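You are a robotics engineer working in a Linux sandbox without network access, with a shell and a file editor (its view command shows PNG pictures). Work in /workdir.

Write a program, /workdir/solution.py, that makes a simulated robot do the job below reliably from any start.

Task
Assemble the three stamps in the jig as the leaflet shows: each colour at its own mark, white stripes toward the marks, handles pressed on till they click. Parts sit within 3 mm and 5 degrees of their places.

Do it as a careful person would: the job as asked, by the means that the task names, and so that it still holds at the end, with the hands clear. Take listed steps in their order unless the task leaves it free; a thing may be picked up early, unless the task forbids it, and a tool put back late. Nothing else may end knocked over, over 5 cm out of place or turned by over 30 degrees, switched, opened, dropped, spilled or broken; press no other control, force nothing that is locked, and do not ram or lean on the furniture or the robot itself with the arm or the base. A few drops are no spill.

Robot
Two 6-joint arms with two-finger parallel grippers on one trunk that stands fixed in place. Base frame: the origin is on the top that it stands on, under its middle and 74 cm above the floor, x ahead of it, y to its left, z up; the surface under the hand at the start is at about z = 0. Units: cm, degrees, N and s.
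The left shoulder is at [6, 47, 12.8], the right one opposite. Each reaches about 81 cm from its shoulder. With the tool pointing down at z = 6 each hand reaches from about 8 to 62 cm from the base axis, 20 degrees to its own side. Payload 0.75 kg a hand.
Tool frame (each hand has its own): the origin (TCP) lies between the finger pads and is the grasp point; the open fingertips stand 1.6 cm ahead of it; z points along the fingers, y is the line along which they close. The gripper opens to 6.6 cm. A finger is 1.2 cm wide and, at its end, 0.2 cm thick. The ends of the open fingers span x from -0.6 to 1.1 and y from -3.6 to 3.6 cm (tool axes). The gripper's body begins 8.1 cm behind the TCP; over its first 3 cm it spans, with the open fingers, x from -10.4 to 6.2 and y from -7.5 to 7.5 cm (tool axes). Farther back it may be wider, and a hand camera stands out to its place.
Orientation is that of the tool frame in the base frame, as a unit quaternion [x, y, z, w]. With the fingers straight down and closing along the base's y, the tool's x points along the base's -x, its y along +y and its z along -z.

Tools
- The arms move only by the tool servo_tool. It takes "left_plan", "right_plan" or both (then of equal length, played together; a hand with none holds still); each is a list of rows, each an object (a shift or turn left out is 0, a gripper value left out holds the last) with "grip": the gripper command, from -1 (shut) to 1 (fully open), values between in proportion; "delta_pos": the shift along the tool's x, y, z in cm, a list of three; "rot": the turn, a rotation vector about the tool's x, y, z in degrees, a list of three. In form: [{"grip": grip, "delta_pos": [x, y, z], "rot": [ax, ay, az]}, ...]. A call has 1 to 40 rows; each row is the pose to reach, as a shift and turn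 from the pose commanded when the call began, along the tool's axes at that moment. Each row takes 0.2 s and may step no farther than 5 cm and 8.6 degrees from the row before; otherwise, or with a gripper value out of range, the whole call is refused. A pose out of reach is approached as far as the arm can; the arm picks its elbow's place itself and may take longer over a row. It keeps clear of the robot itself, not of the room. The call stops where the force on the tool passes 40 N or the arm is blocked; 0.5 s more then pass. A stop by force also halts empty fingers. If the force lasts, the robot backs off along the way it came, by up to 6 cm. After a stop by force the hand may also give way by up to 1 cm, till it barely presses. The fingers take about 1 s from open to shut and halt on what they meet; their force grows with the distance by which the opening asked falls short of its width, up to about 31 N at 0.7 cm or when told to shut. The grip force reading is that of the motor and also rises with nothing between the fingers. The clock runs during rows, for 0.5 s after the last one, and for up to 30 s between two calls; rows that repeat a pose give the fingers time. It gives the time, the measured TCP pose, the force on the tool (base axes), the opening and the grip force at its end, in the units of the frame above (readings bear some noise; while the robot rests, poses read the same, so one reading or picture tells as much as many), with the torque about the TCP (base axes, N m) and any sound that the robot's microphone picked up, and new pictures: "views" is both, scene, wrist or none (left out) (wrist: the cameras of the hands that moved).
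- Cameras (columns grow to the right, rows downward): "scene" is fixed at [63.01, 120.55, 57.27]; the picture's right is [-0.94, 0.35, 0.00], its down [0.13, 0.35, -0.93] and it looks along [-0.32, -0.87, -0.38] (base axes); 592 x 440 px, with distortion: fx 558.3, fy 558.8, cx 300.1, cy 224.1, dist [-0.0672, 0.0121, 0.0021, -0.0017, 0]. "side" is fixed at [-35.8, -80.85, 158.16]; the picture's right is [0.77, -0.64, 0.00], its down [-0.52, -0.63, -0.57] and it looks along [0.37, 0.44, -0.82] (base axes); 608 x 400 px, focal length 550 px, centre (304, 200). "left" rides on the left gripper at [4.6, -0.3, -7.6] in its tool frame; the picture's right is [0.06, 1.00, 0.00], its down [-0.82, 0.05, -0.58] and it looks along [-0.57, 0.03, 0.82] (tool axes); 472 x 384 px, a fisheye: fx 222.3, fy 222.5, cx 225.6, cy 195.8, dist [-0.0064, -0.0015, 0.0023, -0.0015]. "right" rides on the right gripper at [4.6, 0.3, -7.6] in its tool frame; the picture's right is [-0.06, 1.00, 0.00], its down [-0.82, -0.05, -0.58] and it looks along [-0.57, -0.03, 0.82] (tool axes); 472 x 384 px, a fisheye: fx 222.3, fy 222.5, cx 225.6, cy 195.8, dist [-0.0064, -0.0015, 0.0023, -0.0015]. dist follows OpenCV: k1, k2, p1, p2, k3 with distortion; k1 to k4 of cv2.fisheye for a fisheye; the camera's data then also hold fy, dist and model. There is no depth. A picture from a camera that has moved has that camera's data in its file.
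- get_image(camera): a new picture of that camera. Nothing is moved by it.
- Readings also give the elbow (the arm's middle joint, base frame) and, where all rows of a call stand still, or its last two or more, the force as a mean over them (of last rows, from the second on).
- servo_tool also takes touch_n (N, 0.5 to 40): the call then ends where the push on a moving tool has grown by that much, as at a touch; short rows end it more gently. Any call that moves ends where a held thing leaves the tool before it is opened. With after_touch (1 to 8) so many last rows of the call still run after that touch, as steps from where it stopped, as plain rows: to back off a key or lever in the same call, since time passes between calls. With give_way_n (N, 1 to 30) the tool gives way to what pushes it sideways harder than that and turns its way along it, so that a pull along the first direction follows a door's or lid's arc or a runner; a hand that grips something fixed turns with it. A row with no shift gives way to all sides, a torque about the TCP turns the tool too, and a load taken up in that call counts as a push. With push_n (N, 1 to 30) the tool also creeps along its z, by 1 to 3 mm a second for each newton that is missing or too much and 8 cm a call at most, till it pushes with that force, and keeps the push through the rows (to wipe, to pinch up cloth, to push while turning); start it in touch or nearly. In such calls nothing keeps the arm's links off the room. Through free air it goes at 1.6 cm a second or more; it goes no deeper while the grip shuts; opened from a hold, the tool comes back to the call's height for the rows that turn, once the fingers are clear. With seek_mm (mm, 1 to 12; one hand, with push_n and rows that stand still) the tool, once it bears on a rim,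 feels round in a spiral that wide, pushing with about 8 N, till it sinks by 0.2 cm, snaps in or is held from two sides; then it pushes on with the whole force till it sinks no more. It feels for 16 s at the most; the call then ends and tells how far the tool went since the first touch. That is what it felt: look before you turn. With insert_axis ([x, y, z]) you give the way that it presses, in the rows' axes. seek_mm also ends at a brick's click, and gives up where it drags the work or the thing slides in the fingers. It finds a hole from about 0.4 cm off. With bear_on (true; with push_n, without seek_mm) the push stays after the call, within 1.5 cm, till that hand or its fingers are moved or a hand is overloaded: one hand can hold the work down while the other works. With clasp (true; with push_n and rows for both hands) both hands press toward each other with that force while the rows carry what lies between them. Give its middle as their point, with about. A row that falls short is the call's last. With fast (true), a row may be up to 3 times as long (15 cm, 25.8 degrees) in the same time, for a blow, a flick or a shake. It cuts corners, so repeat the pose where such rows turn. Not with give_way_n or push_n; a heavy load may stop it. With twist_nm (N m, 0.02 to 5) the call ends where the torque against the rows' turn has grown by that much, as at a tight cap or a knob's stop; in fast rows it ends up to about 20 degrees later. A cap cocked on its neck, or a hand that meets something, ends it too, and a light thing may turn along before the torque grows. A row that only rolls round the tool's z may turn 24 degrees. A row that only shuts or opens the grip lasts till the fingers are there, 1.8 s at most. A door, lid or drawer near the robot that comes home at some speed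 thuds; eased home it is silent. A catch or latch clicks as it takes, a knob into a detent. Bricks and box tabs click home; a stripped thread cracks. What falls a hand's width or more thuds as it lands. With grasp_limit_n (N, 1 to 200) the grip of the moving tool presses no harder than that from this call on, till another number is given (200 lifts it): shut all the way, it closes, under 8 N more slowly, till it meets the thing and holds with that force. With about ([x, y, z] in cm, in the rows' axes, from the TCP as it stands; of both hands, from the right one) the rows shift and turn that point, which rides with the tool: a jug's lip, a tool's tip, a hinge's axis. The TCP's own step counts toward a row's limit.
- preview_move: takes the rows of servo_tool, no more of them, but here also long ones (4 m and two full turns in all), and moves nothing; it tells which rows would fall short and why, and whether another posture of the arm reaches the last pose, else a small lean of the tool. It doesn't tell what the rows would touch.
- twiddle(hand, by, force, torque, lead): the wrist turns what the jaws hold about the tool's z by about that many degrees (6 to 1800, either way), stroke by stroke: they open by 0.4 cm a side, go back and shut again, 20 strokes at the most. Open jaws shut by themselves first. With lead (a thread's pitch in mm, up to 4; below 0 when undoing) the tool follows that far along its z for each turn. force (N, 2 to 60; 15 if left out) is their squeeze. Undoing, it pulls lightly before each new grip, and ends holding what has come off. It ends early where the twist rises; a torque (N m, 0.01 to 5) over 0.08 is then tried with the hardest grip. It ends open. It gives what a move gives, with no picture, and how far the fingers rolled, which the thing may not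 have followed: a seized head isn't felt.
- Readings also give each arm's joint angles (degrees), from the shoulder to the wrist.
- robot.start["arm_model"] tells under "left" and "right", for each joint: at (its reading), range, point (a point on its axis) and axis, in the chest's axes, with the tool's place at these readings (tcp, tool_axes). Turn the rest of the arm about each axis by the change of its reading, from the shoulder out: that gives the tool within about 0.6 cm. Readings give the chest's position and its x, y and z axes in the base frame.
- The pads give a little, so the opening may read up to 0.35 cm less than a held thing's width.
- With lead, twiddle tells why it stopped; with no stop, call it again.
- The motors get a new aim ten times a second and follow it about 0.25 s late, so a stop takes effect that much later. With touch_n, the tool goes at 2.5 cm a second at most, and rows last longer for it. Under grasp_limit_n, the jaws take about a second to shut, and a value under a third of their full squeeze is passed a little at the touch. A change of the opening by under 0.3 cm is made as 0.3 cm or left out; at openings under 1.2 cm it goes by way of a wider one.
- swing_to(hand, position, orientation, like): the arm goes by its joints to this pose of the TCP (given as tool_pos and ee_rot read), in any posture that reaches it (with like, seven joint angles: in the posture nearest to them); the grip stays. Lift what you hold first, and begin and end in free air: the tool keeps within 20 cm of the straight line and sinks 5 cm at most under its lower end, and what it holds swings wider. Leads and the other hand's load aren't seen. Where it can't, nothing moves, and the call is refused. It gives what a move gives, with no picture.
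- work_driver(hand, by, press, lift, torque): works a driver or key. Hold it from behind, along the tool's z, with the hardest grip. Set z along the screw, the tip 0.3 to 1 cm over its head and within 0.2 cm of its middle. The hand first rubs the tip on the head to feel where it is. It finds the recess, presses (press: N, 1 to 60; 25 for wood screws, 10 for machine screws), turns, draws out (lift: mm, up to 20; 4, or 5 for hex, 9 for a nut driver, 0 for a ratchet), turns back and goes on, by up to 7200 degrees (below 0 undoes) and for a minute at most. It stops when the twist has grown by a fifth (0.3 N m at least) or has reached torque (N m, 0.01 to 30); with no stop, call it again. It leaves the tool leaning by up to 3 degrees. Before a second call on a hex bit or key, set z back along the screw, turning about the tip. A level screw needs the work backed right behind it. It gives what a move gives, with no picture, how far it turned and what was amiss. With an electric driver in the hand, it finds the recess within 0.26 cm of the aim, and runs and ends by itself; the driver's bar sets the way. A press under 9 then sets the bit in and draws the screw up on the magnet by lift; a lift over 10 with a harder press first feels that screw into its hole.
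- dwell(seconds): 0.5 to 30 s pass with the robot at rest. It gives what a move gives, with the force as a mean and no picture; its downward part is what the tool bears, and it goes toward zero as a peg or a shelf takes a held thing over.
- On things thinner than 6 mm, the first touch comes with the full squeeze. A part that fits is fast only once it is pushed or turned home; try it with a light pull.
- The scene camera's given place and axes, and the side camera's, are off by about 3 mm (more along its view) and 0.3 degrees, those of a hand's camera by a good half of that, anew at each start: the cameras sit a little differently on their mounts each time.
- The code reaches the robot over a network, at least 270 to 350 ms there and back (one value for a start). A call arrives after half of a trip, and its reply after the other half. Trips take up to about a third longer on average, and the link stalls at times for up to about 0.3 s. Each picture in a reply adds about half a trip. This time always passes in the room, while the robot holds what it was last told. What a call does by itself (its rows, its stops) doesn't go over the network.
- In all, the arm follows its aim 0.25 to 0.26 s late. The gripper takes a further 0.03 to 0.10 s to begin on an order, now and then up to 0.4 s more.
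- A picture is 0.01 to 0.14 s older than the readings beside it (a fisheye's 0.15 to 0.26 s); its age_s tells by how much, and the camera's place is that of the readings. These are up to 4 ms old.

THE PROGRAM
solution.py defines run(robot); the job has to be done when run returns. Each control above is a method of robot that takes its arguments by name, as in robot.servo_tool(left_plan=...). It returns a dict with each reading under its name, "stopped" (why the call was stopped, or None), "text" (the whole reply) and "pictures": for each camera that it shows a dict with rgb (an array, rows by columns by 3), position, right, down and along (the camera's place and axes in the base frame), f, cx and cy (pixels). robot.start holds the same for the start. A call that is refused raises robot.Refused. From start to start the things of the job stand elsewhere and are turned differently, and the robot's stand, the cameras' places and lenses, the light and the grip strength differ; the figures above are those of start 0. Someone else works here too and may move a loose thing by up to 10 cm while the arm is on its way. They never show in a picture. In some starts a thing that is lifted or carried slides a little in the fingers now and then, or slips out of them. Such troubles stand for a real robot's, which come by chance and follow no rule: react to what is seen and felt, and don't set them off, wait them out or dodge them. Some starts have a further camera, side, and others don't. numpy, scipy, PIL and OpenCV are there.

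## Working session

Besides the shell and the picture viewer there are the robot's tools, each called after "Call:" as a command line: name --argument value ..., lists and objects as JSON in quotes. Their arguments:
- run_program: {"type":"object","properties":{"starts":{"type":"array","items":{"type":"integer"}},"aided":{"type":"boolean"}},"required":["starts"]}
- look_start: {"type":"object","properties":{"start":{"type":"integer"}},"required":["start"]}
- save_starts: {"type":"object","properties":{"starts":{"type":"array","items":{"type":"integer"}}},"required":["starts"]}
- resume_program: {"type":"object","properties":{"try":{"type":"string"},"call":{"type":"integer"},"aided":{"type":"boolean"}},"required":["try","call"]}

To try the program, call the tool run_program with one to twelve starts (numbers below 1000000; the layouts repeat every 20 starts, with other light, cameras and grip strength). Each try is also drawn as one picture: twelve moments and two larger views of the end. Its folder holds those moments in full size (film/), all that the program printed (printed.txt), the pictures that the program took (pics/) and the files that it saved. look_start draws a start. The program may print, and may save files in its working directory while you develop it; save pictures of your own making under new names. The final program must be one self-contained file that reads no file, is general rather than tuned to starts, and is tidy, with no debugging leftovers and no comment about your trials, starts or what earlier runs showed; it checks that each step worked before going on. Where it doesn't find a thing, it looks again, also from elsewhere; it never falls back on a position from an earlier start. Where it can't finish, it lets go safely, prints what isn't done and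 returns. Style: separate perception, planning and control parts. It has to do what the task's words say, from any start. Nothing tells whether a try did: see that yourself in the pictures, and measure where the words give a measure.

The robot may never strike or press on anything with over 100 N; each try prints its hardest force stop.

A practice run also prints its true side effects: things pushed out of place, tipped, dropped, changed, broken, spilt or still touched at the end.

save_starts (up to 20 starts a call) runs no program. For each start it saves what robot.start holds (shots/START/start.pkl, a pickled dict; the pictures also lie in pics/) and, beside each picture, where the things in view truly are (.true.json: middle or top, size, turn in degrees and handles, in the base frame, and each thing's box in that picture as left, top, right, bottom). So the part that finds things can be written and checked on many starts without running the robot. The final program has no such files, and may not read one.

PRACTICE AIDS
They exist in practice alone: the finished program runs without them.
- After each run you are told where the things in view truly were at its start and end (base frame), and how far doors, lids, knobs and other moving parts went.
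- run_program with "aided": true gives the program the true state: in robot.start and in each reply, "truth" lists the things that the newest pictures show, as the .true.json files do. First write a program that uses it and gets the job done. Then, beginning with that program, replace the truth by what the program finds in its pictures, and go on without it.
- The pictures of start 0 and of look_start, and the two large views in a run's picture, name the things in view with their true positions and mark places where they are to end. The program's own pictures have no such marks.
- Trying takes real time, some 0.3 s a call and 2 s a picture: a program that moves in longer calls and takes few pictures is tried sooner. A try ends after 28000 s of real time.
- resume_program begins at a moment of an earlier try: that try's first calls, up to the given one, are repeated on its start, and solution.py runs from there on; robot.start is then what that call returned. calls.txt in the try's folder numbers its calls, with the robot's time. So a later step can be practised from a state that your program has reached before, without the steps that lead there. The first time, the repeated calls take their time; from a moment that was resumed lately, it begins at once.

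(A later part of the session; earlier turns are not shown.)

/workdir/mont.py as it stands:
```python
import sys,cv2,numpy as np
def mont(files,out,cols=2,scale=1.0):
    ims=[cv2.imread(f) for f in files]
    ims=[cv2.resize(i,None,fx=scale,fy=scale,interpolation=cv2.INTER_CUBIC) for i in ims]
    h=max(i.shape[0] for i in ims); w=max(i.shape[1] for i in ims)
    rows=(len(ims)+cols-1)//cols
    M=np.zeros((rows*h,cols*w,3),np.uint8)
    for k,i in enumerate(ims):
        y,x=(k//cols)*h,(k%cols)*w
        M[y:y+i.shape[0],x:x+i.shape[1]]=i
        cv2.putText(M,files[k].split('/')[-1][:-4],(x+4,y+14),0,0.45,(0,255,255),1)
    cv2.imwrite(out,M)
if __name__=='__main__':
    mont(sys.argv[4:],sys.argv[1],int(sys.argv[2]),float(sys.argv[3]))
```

View /workdir/v/a.png

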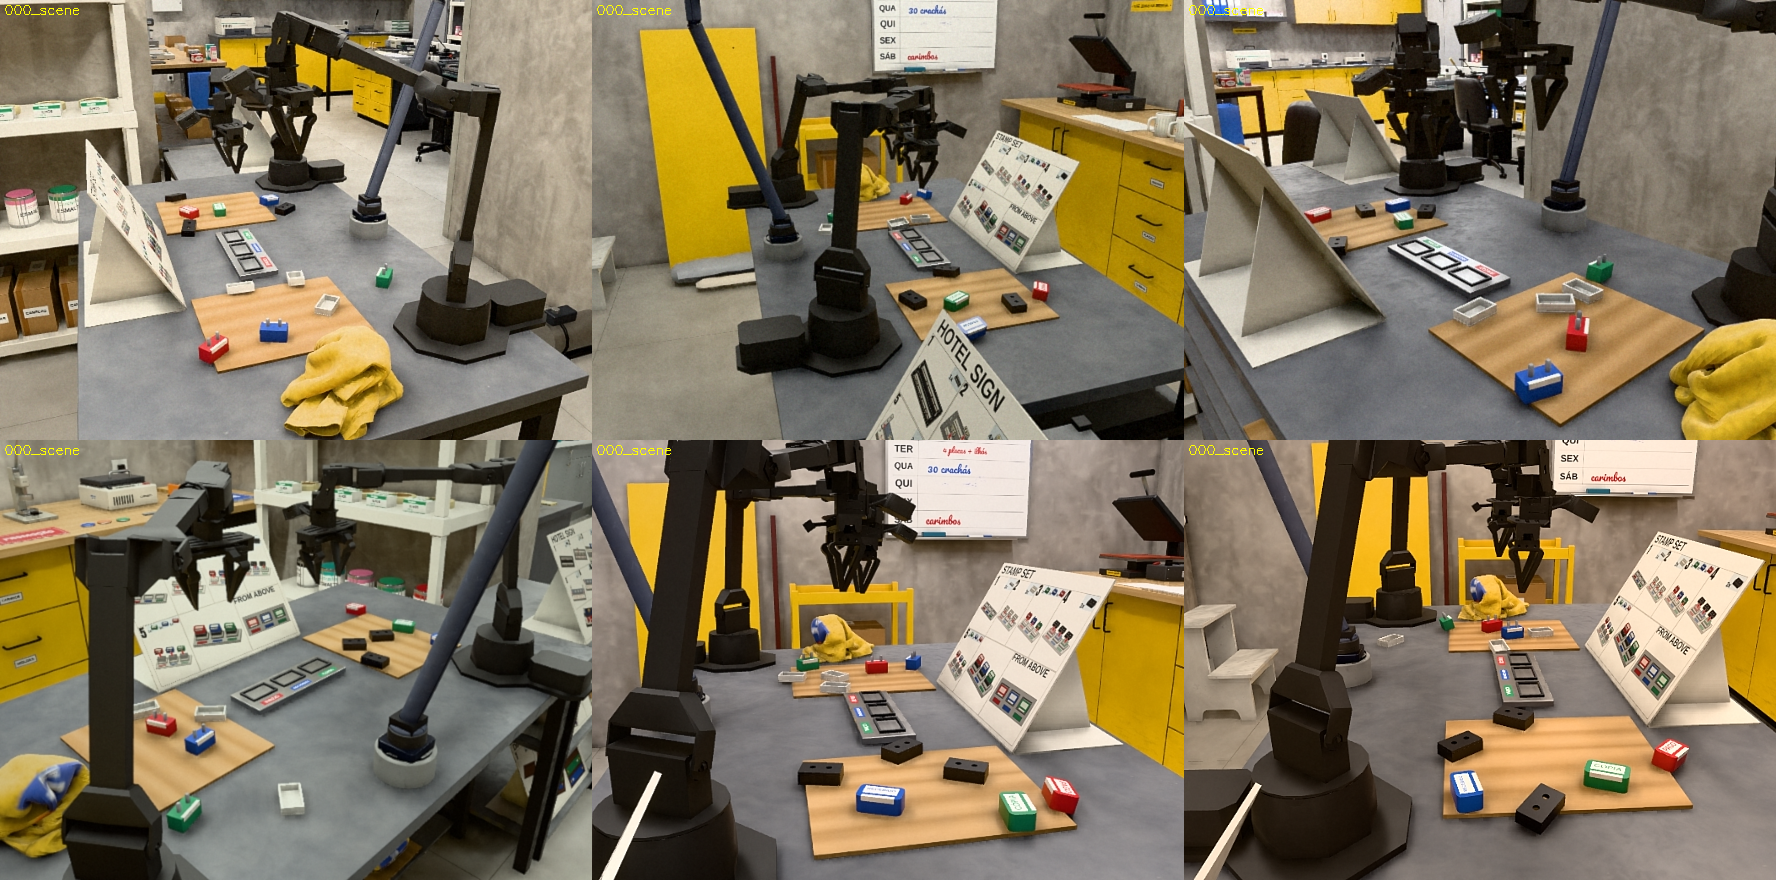

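View /workdir/v/b.png

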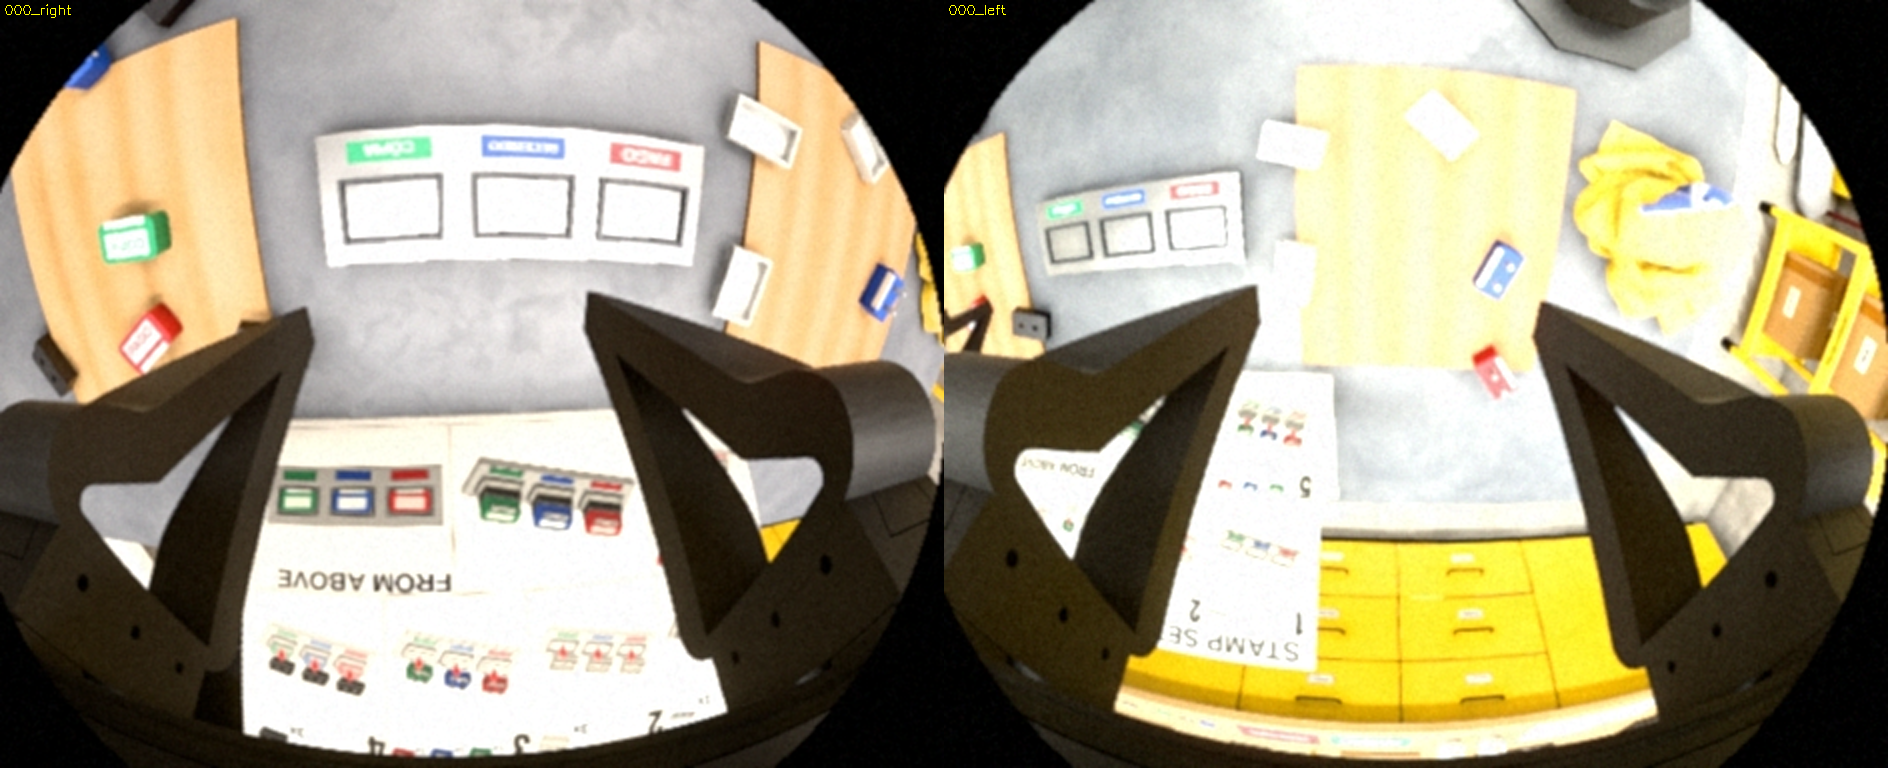

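```bash
cd /workdir; cat > tr.py <<'E'
import json,glob
def truth(s):
    T={};seen=set()
    for f in sorted(glob.glob(f'/workdir/shots/{s}/pics/*.true.json')):
        for t in json.load(open(f))['things']:
            k=(t['name'],tuple(t.get('centre',t.get('top',[]))))
            if k in seen: continue
            seen.add(k)
            T.setdefault(t['name'],[]).append(t)
    return T
E
python3 -c "
from tr import *
import pickle
for s in range(20):
    T=truth(s)
    d=pickle.load(open(f'shots/{s}/start.pkl','rb'))
    print('== start',s,list(d['pictures']),d['left_tool_pos'],d['right_tool_pos'],d['chest position'],d['arm_model']['left']['point'][1], d['pictures']['scene']['position'])
    o=''
    for n in sorted(T):
        for t in T[n]:
            if 'size' not in t: o+=str(t)+'; '; continue
            nn=''.join(w[0] for w in n.split()) if 'board' not in n else n[0]+'B'
            o+='%s %.0f,%.0f y%.0f%s; '%(nn,t['centre'][0],t['centre'][1],t['yaw'],' T%d'%t['tilt'] if t['tilt'] else '')
    print(o)
"
```

```text
== start 0 ['scene', 'right', 'left', 'side'] [30.97, 28.07, 33.72] [35.22, -2.77, 21.32] [-0.01, -0.0, 12.8] [6.0, 47.0, 0.0] [ 63.01 120.55  57.27]
bdh 38,39 y-24; bsh 18,-29 y-158 T7; cB 35,32 y-90; dc 25,33 y-131; dc 40,20 y172 T17; dc 27,20 y77 T11; gdh 9,26 y50; gsh 34,-26 y-94; hB 35,-28 y-90; rdh 50,40 y-143; rsh 42,-27 y122; sh 16,-22 y-144; sh 44,-41 y-146 T11; sh 44,-16 y73 T11; sj 34,2 y-90; sl 61,2 y-90; 
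== start 1 ['scene', 'right', 'left', 'side'] [33.87, 9.77, 21.3] [32.28, -14.17, 21.33] [0.0, -0.02, 12.8] [6.0, 47.0, 0.0] [ -10.96 -136.87   56.44]
bdh 52,35 y-67 T15; bsh 30,-52 y13 T13; cB 35,22 y-90; dc 14,13 y-109; dc 42,12 y-9; dc 34,10 y9 T16; gdh 18,20 y-158 T8; gsh 32,-40 y28; hB 35,-38 y-90; rdh 43,30 y50; rsh 51,-41 y-122 T9; sh 23,-37 y-70; sh 43,-44 y86; sh 35,-26 y-45 T10; sj 34,-8 y-90; sl 61,-8 y-90; 
== start 2 ['scene', 'right', 'left', 'side'] [30.31, 18.21, 28.27] [35.04, -3.93, 21.15] [-0.01, 0.0, 12.81] [6.0, 47.0, 0.0] [83.14 71.56 38.29]
bdh 47,38 y164; bsh 24,-32 y0; cB 34,31 y-91; dc 24,26 y-91; dc 31,26 y139; dc 42,20 y6; gdh 16,23 y13 T7; gsh 28,-21 y75; hB 35,-28 y-90; rdh 35,34 y-144; rsh 41,-37 y-169; sh 20,-24 y46; sh 46,-17 y59; sh 31,-34 y-103; sj 34,2 y-90; sl 61,-9 y-90; 
== start 3 ['scene', 'right', 'left', 'side'] [33.2, 11.84, 24.93] [35.79, -21.48, 21.4] [-0.0, -0.01, 12.8] [6.0, 47.0, 0.0] [-39.34  64.9   55.34]
bdh 29,19 y-80; bsh 21,-47 y172; cB 35,22 y-90; dc 8,18 y-40; dc 36,12 y-133; dc 46,20 y-109; gdh 16,32 y-70; gsh 33,-48 y21; hB 34,-39 y-93; rdh 38,21 y-158; rsh 51,-51 y177 T6; sh 27,-28 y7; sh 36,-31 y45; sh 34,-40 y-129; sj 34,-8 y-90; sl 61,-8 y-90; 
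== start 4 ['scene', 'right', 'left', 'side'] [35.73, 21.49, 21.37] [27.44, -8.79, 25.52] [0.01, 0.0, 12.8] [6.0, 47.0, 0.0] [ 17.52 -97.76  33.1 ]
bdh 49,30 y-119; bsh 29,-37 y-25; cB 35,25 y-90; dc 20,25 y-14; dc 28,14 y157; dc 29,23 y130; gdh 24,34 y25; gsh 44,-43 y82; hB 35,-34 y-90; {'name': 'printed yellow t-shirt', 'centre': [32.1, 51.3, 3.2], 'corners': [[36.5, 61.2, 0.2], [22.1, 44.2, 0.4], [27.0, 41.2, 0.4], [43.8, 56.0, 0.8]], 'top_z': 11.1, 'own_corners': [[32.5, 43.4, 0.1], [31.7, 50.6, 0.1], [41.9, 56.2, 0.1], [24.4, 45.8, 0.1]], 'lies_open': 0.2, 'neck': [34.3, 59.7, 0.5], 'box': [357, 36, 475, 193]}; rdh 40,28 y-177; rsh 51,-40 y-104 T13; sh 22,-28 y165; sh 35,-22 y-144; sh 42,-31 y149; sj 34,-3 y-90; 
== start 5 ['scene', 'right', 'left', 'side'] [31.53, 15.91, 23.45] [33.36, -11.39, 21.23] [0.01, 0.02, 12.8] [6.0, 47.0, 0.0] [ 22.2  -96.92  36.96]
bdh 35,24 y20; bsh 23,-43 y101; cB 35,28 y-90; dc 6,23 y53; dc 31,14 y102 T9; dc 42,26 y-169; gdh 19,34 y102 T16; gsh 41,-41 y-23; hB 35,-34 y-90; rdh 31,30 y-147; rsh 51,-36 y47 T9; sh 22,-31 y38; sh 31,-46 y-129 T10; sh 31,-22 y147; sj 34,-3 y-90; sl 61,-3 y-90; 
== start 6 ['scene', 'right', 'left', 'side'] [32.57, 26.19, 25.56] [35.22, -2.59, 21.13] [0.01, -0.0, 12.8] [6.0, 47.0, 0.0] [57.02 84.95 37.2 ]
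bdh 41,22 y78; bsh 22,-36 y109; cB 35,28 y-90; dc 22,38 y175; dc 33,29 y-170; dc 46,16 y176; gdh 9,18 y141; gsh 42,-39 y-172; {'name': 'printed yellow t-shirt', 'centre': [32.1, 51.3, 3.2], 'corners': [[36.5, 61.2, 0.2], [22.1, 44.2, 0.4], [27.0, 41.2, 0.4], [43.8, 56.0, 0.8]], 'top_z': 11.1, 'own_corners': [[32.5, 43.4, 0.1], [31.7, 50.6, 0.1], [41.9, 56.2, 0.1], [24.4, 45.8, 0.1]], 'lies_open': 0.2, 'neck': [34.3, 59.7, 0.5], 'box': [309, 39, 434, 182]}; rdh 31,14 y80 T11; rsh 50,-32 y-41 T9; sh 22,-27 y7; sh 35,-21 y143 T9; sh 40,-30 y-115; sj 34,-3 y-90; sl 61,-3 y-90; 
== start 7 ['scene', 'right', 'left', 'side'] [37.56, 18.14, 21.36] [32.87, -12.64, 21.26] [-0.0, 0.0, 12.82] [6.0, 47.0, 0.0] [  7.11 -97.44  36.5 ]
bdh 42,29 y59; bsh 25,-42 y-154; cB 34,27 y-91; dc 20,22 y7; dc 37,15 y-173; dc 31,20 y-97; gdh 20,17 y176; gsh 40,-44 y-55 T10; hB 34,-32 y-90; rdh 31,27 y-168; rsh 43,-37 y-90; sh 26,-23 y114; sh 33,-34 y177; sh 46,-29 y25; sj 34,-3 y-90; sl 61,-2 y-89; 
== start 8 ['scene', 'right', 'left', 'side'] [40.29, 34.5, 23.77] [28.85, -0.79, 21.15] [0.01, -0.01, 12.8] [6.0, 47.0, 0.0] [-16.2  121.28  67.19]
bdh 39,31 y162; bsh 16,-30 y80; cB 35,38 y-90; dc 23,28 y-114; dc 46,33 y128; dc 51,44 y118 T10; gdh 19,44 y93 T17; gsh 36,-27 y34; hB 35,-24 y-90; {'name': 'printed yellow t-shirt', 'centre': [32.1, 61.3, 3.2], 'corners': [[36.5, 71.2, 0.2], [22.1, 54.2, 0.4], [27.0, 51.2, 0.4], [43.8, 66.0, 0.8]], 'top_z': 11.1, 'own_corners': [[32.5, 53.4, 0.1], [31.7, 60.6, 0.1], [41.9, 66.2, 0.1], [24.4, 55.8, 0.1]], 'lies_open': 0.2, 'neck': [34.3, 69.7, 0.5], 'box': [319, -7, 468, 161]}; rdh 30,47 y-35; rsh 39,-35 y163; sh 18,-19 y-61 T8; sh 42,-13 y87; sh 34,-10 y-102 T9; sj 34,7 y-90; 
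== start 9 ['scene', 'right', 'left', 'side'] [37.57, 18.06, 21.29] [32.32, -14.02, 21.3] [-0.0, -0.0, 12.78] [6.0, 47.0, 0.0] [ 68.45 -77.6   41.48]
bdh 39,23 y-73; bsh 29,-40 y-104; cB 35,28 y-90; dc 22,23 y2; dc 32,17 y25; dc 47,18 y-70; gdh 19,36 y-84 T20; gsh 35,-32 y142; hB 35,-34 y-90; rdh 42,31 y-74; rsh 37,-40 y90; sh 19,-32 y-22 T9; sh 38,-24 y-47; sh 49,-28 y-124; sj 34,-3 y-90; sl 61,-3 y-90; 
== start 10 ['scene', 'right', 'left', 'side'] [30.44, 17.97, 28.96] [33.89, -9.94, 24.84] [0.01, -0.0, 12.8] [6.0, 47.0, 0.0] [-39.55  64.02  49.17]
bdh 51,33 y119 T11; bsh 20,-36 y164; cB 35,28 y-90; dc 17,28 y138 T6; dc 30,15 y77 T10; dc 38,19 y-87; gdh 27,28 y-105; gsh 35,-34 y-11; hB 33,-34 y-87; rdh 40,27 y-120; rsh 37,-41 y39; sh 25,-26 y-68; sh 35,-27 y85; sh 48,-33 y-149 T11; sj 34,-3 y-90; sl 62,-2 y-89; 
== start 11 ['scene', 'right', 'left', 'side'] [40.19, 28.16, 21.35] [34.34, -8.21, 21.21] [0.0, -0.01, 12.82] [6.0, 47.0, 0.0] [70.47 75.32 44.22]
bdh 42,38 y162; bsh 21,-46 y36; cB 35,28 y-90; dc 14,17 y-112; dc 34,17 y-81; dc 40,24 y-32; gdh 18,26 y31 T7; gsh 32,-28 y121; {'name': 'printed yellow t-shirt', 'centre': [32.1, 51.3, 3.2], 'corners': [[36.5, 61.2, 0.2], [22.1, 44.2, 0.4], [27.0, 41.2, 0.4], [43.8, 56.0, 0.8]], 'top_z': 11.1, 'own_corners': [[32.5, 43.4, 0.1], [31.7, 50.6, 0.1], [41.9, 56.2, 0.1], [24.4, 45.8, 0.1]], 'lies_open': 0.2, 'neck': [34.3, 59.7, 0.5], 'box': [294, -29, 468, 154]}; rdh 48,24 y-69; rsh 49,-36 y-1; sh 23,-33 y-95; sh 34,-20 y7 T14; sh 43,-46 y3; sj 34,-3 y-90; sl 61,-4 y-91; 
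== start 12 ['scene', 'right', 'left', 'side'] [31.73, 15.43, 24.02] [33.38, -11.2, 21.24] [0.01, 0.02, 12.8] [6.0, 47.0, 0.0] [ 58.33 -86.94  47.7 ]
bdh 31,36 y166; bsh 19,-38 y-164 T8; cB 35,28 y-90; dc 11,29 y-84; dc 48,24 y48; dc 27,14 y176 T13; gdh 12,19 y-170; gsh 33,-43 y-46; hB 35,-34 y-90; rdh 36,22 y177; rsh 41,-46 y105; sh 16,-23 y110; sh 48,-41 y-2; sh 44,-21 y89 T11; sj 34,-3 y-90; sl 62,-5 y-92; 
== start 13 ['scene', 'right', 'left', 'side'] [31.04, 16.87, 25.08] [33.34, -11.52, 21.31] [-0.01, 0.01, 12.8] [6.0, 47.0, 0.0] [-31.56  81.37  52.34]
bdh 35,18 y112; bsh 19,-41 y154 T8; cB 35,28 y-90; dc 7,20 y163; dc 50,37 y127 T10; dc 42,23 y-112; gdh 22,20 y144; gsh 35,-42 y134; hB 35,-34 y-90; rdh 34,34 y-76; rsh 51,-47 y173 T13; sh 27,-29 y-131; sh 32,-21 y114 T10; sh 48,-41 y10; sj 34,-3 y-90; sl 62,-4 y-90; 
== start 14 ['scene', 'right', 'left', 'side'] [30.4, 17.98, 23.85] [27.67, -8.0, 26.1] [-0.01, 0.01, 12.78] [6.0, 47.0, 0.0] [81.59 67.15 58.19]
bdh 42,20 y-24; bsh 23,-43 y177; cB 35,28 y-91; dc 17,18 y162 T7; dc 40,31 y144; dc 50,37 y-87 T14; gdh 24,26 y127; gsh 39,-34 y6; hB 35,-34 y-90; rdh 30,36 y-72; rsh 46,-47 y137 T9; sh 13,-24 y-6; sh 30,-20 y-62 T9; sh 50,-38 y117; sj 34,-3 y-90; sl 61,-3 y-90; 
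== start 15 ['scene', 'right', 'left', 'side'] [27.65, 22.08, 30.95] [34.58, -6.86, 21.18] [-0.02, 0.01, 12.8] [6.0, 47.0, 0.0] [60.81 85.85 51.96]
bdh 50,41 y-149 T12; bsh 26,-40 y-176; cB 35,28 y-90; dc 11,17 y52; dc 40,33 y-153; dc 48,30 y-19; gdh 25,30 y120; gsh 33,-47 y-22 T11; hB 35,-34 y-90; rdh 31,30 y85; rsh 45,-36 y-90; sh 19,-32 y35 T9; sh 39,-27 y83; sh 51,-41 y165 T8; sj 34,-3 y-90; sl 61,-3 y-90; 
== start 16 ['scene', 'right', 'left', 'side'] [31.5, 27.62, 32.75] [28.55, -4.37, 24.03] [0.0, 0.02, 12.8] [6.0, 47.0, 0.0] [ 7.25 88.58 39.18]
bdh 41,35 y-123; bsh 26,-34 y90; cB 35,28 y-90; dc 24,21 y178; dc 49,34 y122; dc 42,26 y-173; gdh 15,22 y95; gsh 33,-42 y148; {'name': 'printed yellow t-shirt', 'centre': [32.1, 51.3, 3.2], 'corners': [[36.5, 61.2, 0.2], [22.1, 44.2, 0.4], [27.0, 41.2, 0.4], [43.8, 56.0, 0.8]], 'top_z': 11.1, 'own_corners': [[32.5, 43.4, 0.1], [31.7, 50.6, 0.1], [41.9, 56.2, 0.1], [24.4, 45.8, 0.1]], 'lies_open': 0.2, 'neck': [34.3, 59.7, 0.5], 'box': [297, 42, 410, 165]}; rdh 44,15 y-71; rsh 36,-22 y-129; sh 14,-26 y67; sh 34,-33 y-3; sh 48,-38 y39; sj 34,-3 y-90; sl 62,-3 y-91; 
== start 17 ['scene', 'right', 'left', 'side'] [30.04, 18.56, 28.35] [28.74, -2.55, 23.94] [-0.0, 0.0, 12.8] [6.0, 47.0, 0.0] [  27.47 -102.23   54.44]
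bdh 51,27 y-74 T16; bsh 20,-47 y-7 T13; cB 35,28 y-90; dc 7,25 y112; dc 26,14 y-104 T8; dc 51,39 y-127 T9; gdh 26,32 y-90; gsh 33,-45 y116; hB 35,-34 y-90; rdh 34,29 y151; rsh 48,-38 y170; sh 24,-30 y77; sh 38,-34 y-121; sh 31,-38 y-179; sj 34,-3 y-90; sl 61,0 y-90; 
== start 18 ['scene', 'right', 'left', 'side'] [29.66, 19.19, 28.65] [28.32, -5.33, 21.23] [0.01, -0.0, 12.81] [6.0, 47.0, 0.0] [  7.85 -86.9   49.49]
bdh 24,14 y-132 T11; bsh 24,-43 y103; cB 35,28 y-90; dc 21,25 y-142; dc 31,32 y110; dc 40,22 y-90; gdh 22,37 y84; gsh 34,-42 y-45; hB 35,-34 y-90; rdh 29,22 y-73; rsh 44,-33 y101; sh 26,-23 y26; sh 40,-22 y151 T12; sh 38,-32 y75; sj 34,-3 y-90; sl 62,-6 y-92; 
== start 19 ['scene', 'right', 'left', 'side'] [34.28, 23.82, 21.37] [33.95, -9.76, 24.32] [-0.01, -0.0, 12.8] [6.0, 47.0, 0.0] [61.02 85.86 45.32]
bdh 37,15 y4; bsh 24,-46 y107; cB 35,28 y-90; dc 21,18 y-32; dc 48,39 y-53; dc 47,25 y-172; gdh 19,35 y-78 T13; gsh 32,-37 y89; {'name': 'printed yellow t-shirt', 'centre': [32.1, 51.3, 3.2], 'corners': [[36.5, 61.2, 0.2], [22.1, 44.2, 0.4], [27.0, 41.2, 0.4], [43.8, 56.0, 0.8]], 'top_z': 11.1, 'own_corners': [[32.5, 43.4, 0.1], [31.7, 50.6, 0.1], [41.9, 56.2, 0.1], [24.4, 45.8, 0.1]], 'lies_open': 0.2, 'neck': [34.3, 59.7, 0.5], 'box': [331, 12, 474, 177]}; rdh 38,34 y83; rsh 42,-42 y39; sh 26,-24 y-47; sh 44,-24 y106; sh 39,-30 y-77; sj 34,-3 y-90; sl 61,-3 y-90; 
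```

Call:
look_start --start 4

```text
t: 0.0
left_tool_pos: [35.73, 21.49, 21.37]
left_ee_rot: [0.002, 1.0, 0.004, -0.005]
left_ft_force: [-0.8, -0.4, 0.1]
left_ft_torque: [-0.05, 0.04, 0.02]
left_finger_gap: 6.6
left_grip_force: 0.0
left_joint angles: [40.6, 6.8, 0.0, 84.2, 0.0, 89.8, 40.4]
left_elbow: [13.19, 40.81, 41.89]
right_tool_pos: [27.44, -8.79, 25.52]
right_ee_rot: [-0.003, 1.0, -0.007, -0.003]
right_ft_force: [-0.4, 0.6, 0.0]
right_ft_torque: [-0.04, 0.0, 0.0]
right_finger_gap: 6.6
right_grip_force: 0.0
right_joint angles: [60.7, 17.5, 0.0, 61.2, 0.0, 102.2, 60.4]
right_elbow: [13.2, -34.18, 39.59]
chest position: [0.01, 0.0, 12.8]
chest axes: [[1.0, 0.0, 0.0], [0.0, 1.0, 0.0], [0.0, 0.0, 1.0]]
pictures: runs/002_start4/pics/000_scene.png, runs/002_start4/pics/000_right.png, runs/002_start4/pics/000_left.png, runs/002_start4/pics/000_side.png
```

```bash
cd /workdir; python3 mont.py v/a.png 2 1.6 runs/002_start4/pics/000_{scene,right,left,side}.png; python3 mont.py v/b.png 4 1 shots/{1,2,3,4,5,6,7,8}/pics/000_{left,right}.png
```

```text
(no output)
```

View /workdir/v/a.png

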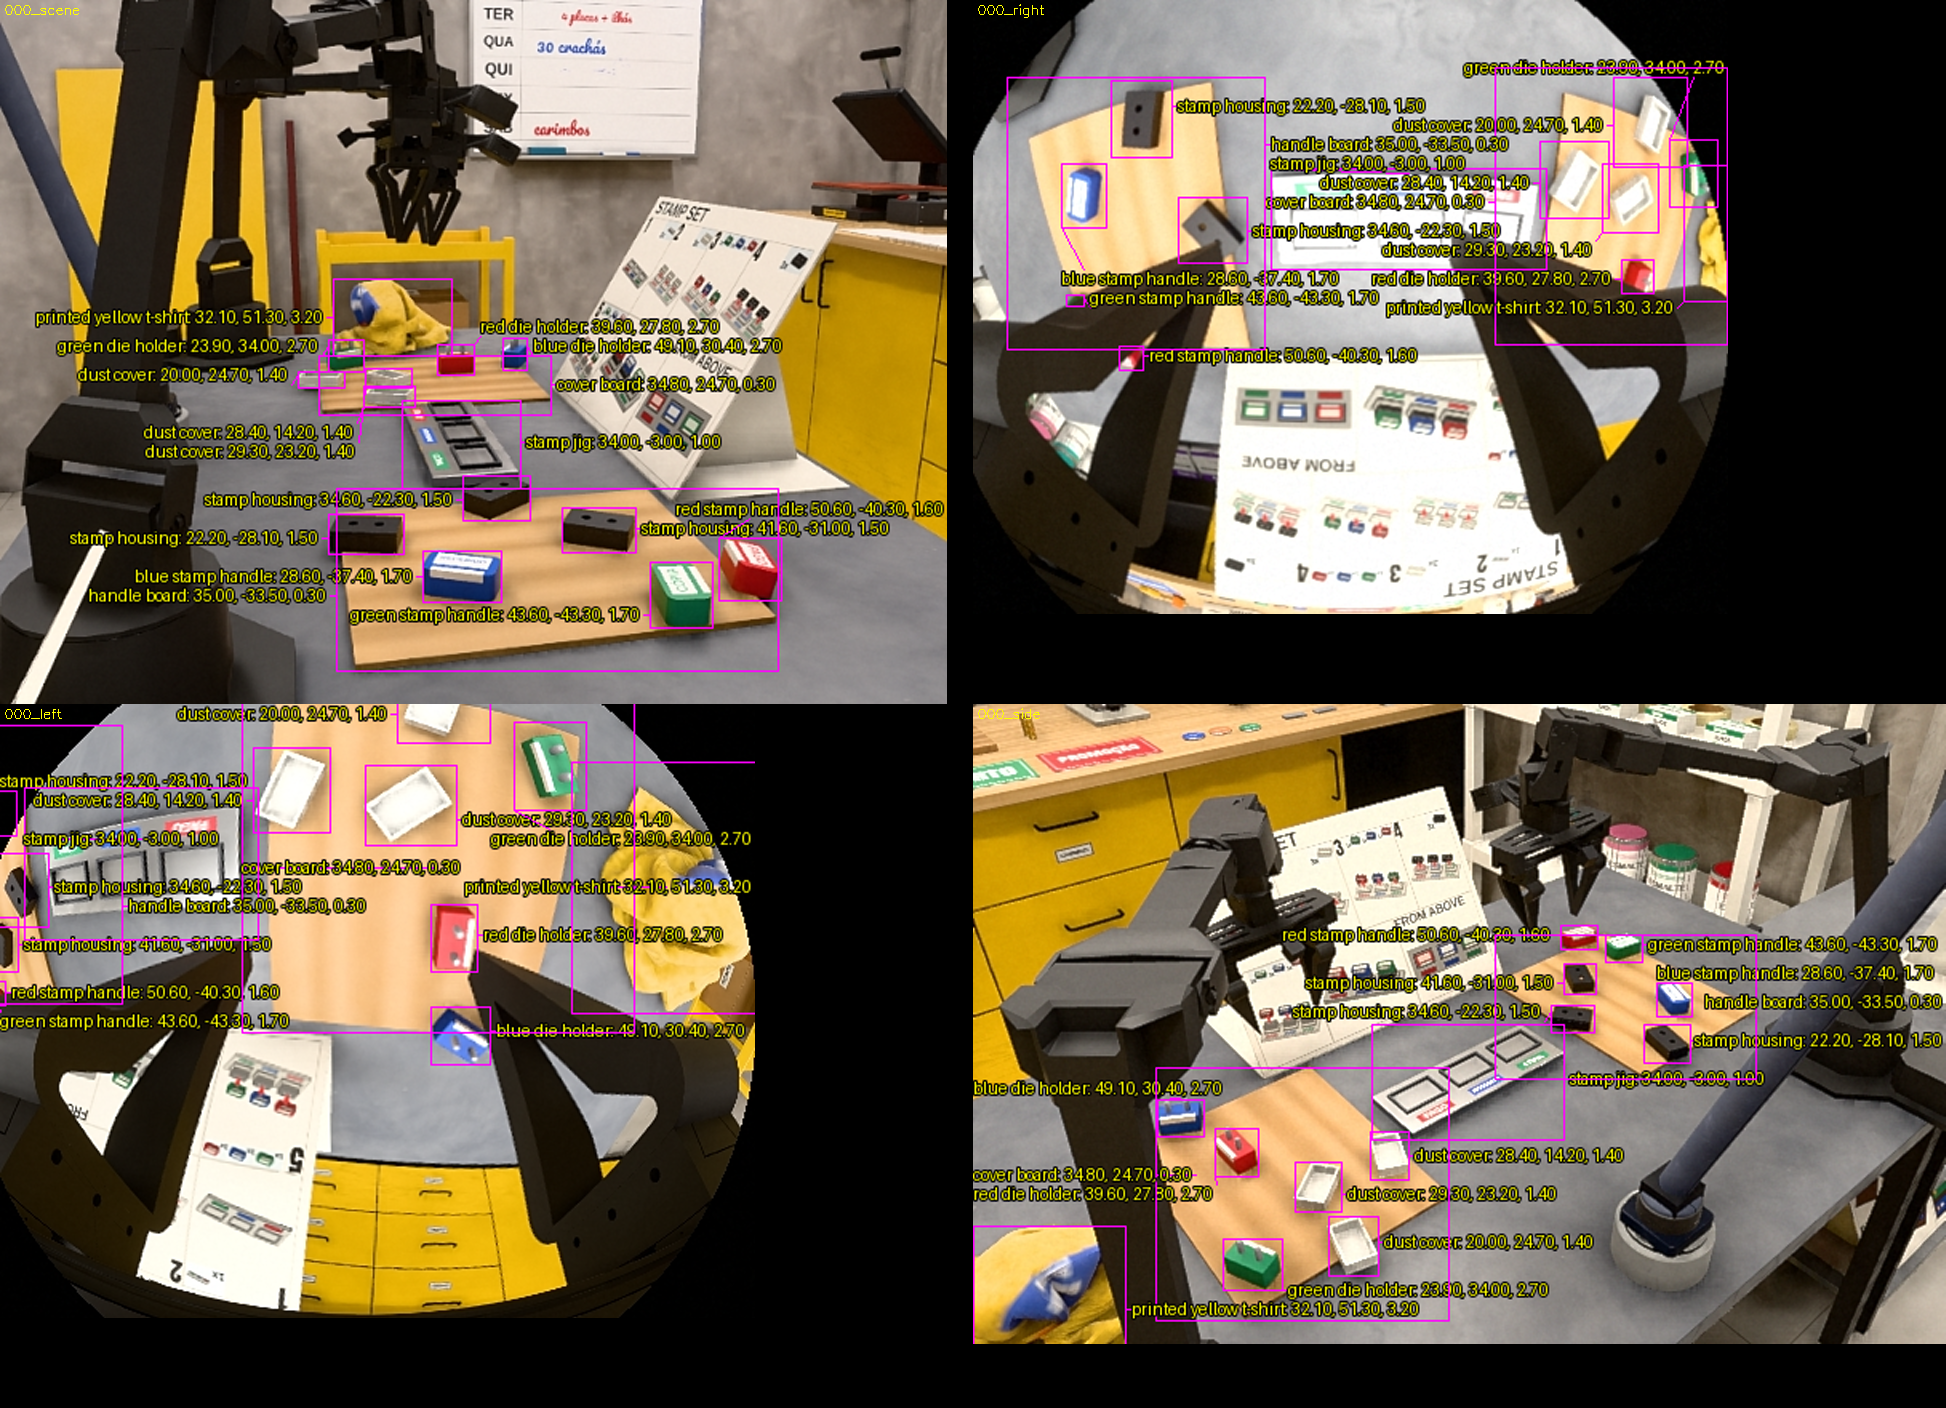

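View /workdir/v/b.png

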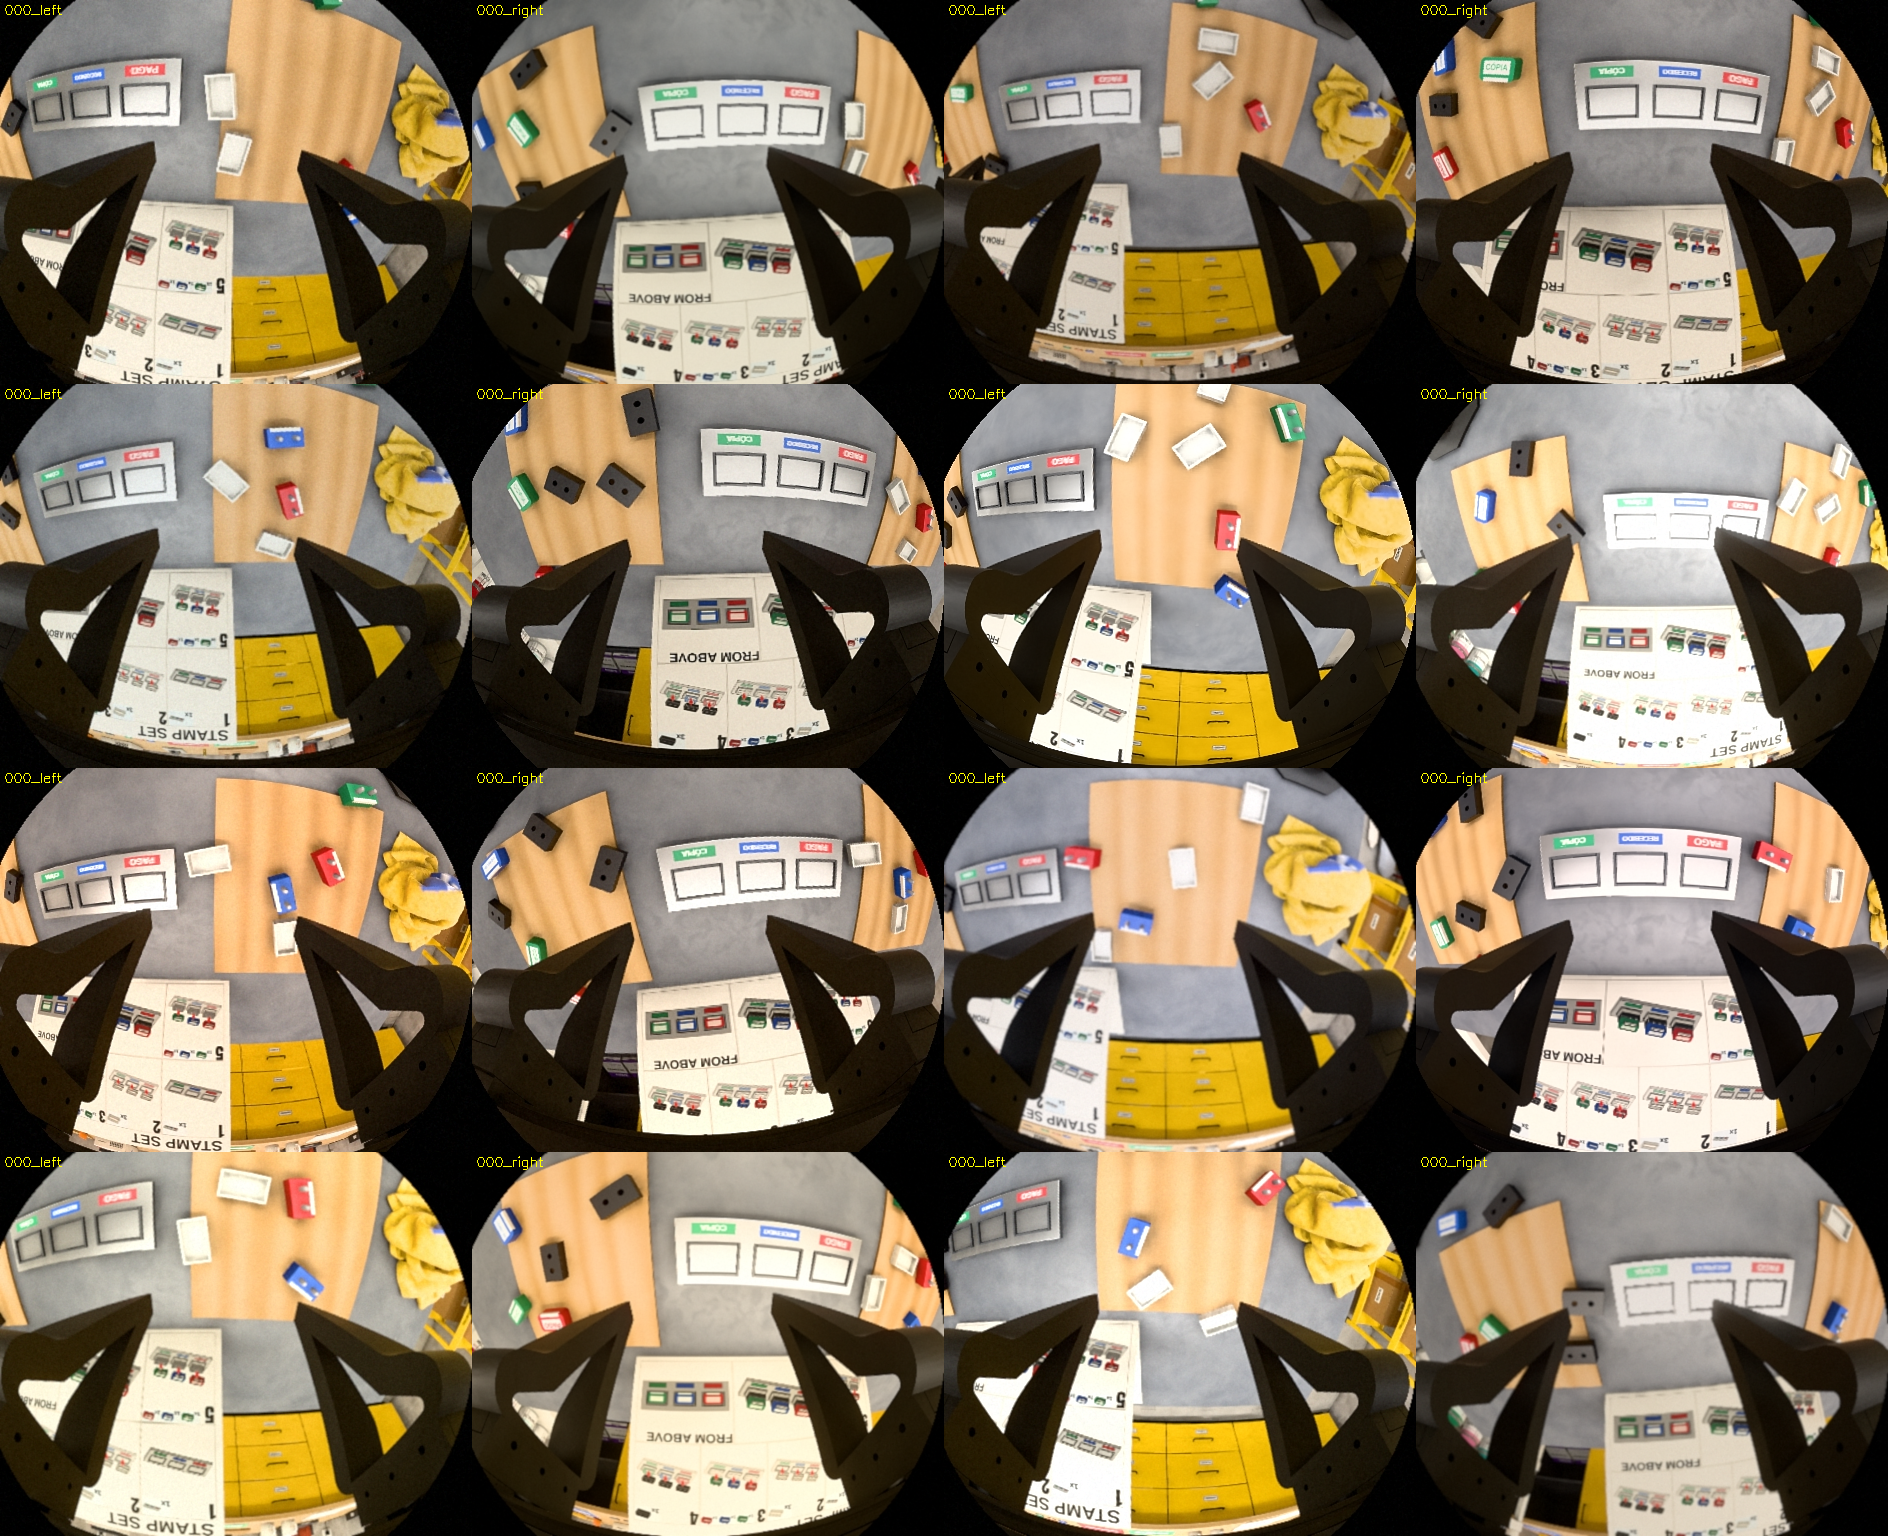

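```bash
cd /workdir; cat > solution.py <<'E'
import numpy as np, pickle, time, os
from scipy.spatial.transform import Rotation as Rot
DOWN=np.diag([-1.,1,-1])
def Rz(d): return Rot.from_euler('z',d,degrees=True).as_matrix()
def Ry(d): return Rot.from_euler('y',d,degrees=True).as_matrix()
class Arm:
    def __init__(s,robot,h):
        s.r=robot;s.h=h;s.last=robot.start
        s.p,s.R=s.meas()
    def meas(s):
        return np.array(s.last[s.h+'_tool_pos']),Rot.from_quat(s.last[s.h+'_ee_rot']).as_matrix()
    def go(s,p,R,grip=None,views='wrist',hold=2,**kw):
        d=s.R.T@(np.array(p)-s.p); rv=Rot.from_matrix(s.R.T@R).as_rotvec(degrees=True)
        n=int(max(1,np.ceil(np.linalg.norm(d)/3.5),np.ceil(np.linalg.norm(rv)/8)))
        rows=[dict(delta_pos=list(d*(i+1)/n),rot=list(rv*(i+1)/n)) for i in range(n)]
        rows+= [dict(rows[-1]) for _ in range(hold)]
        if grip is not None:
            for r in rows: r['grip']=grip
        s.last=s.r.servo_tool(**{s.h+'_plan':rows},views=views,**kw)
        s.p,s.R=np.array(p,float),R
        mp,mR=s.meas()
        print(s.h,'cmd',np.round(p,2),'err',np.round(mp-s.p,2),np.round(Rot.from_matrix(mR@R.T).as_rotvec(degrees=True),2),s.last['stopped'],s.last[s.h+'_ft_force'],s.last[s.h+'_joint angles'],s.last['t'])
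        LOG.append(dict(s.last,cmd=(s.p,s.R),hand=s.h))
        return s.last
LOG=[]
def run(robot):
    print(os.getcwd(), os.cpu_count(), dir(robot))
    T=robot.start['truth']
    print(type(T), str(T)[:300])
    L,Rr=Arm(robot,'left'),Arm(robot,'right')
    L.go([30,35,25],DOWN)
    print(L.last['text']); print(L.last.keys())
    for y in (-13,-3,7):
        Rr.go([45,y,20],Ry(-20)@DOWN)
    for y in (-13,-3,7):
        Rr.go([45,y,12],Ry(-10)@DOWN)
    for y in (-11,-3,5):
        Rr.go([36,y,6],DOWN)
    Rr.go([34,-3,6],Rz(90)@DOWN)
    Rr.go([34,-3,12],Rz(0)@DOWN)
    for p in ([23,-28,7],[30,-37.4,7],[44,-43.3,7],[42,-31,7]):
        Rr.go(p,DOWN)
    for p in ([21,24.7,7],[30,23.2,7],[25,34,8],[41,27.8,8]):
        L.go(p,DOWN)
    L.go([38,27.8,10],Ry(-25)@DOWN)
    pickle.dump(LOG,open('log.pkl','wb'))
E
```

```text
(no output)
```

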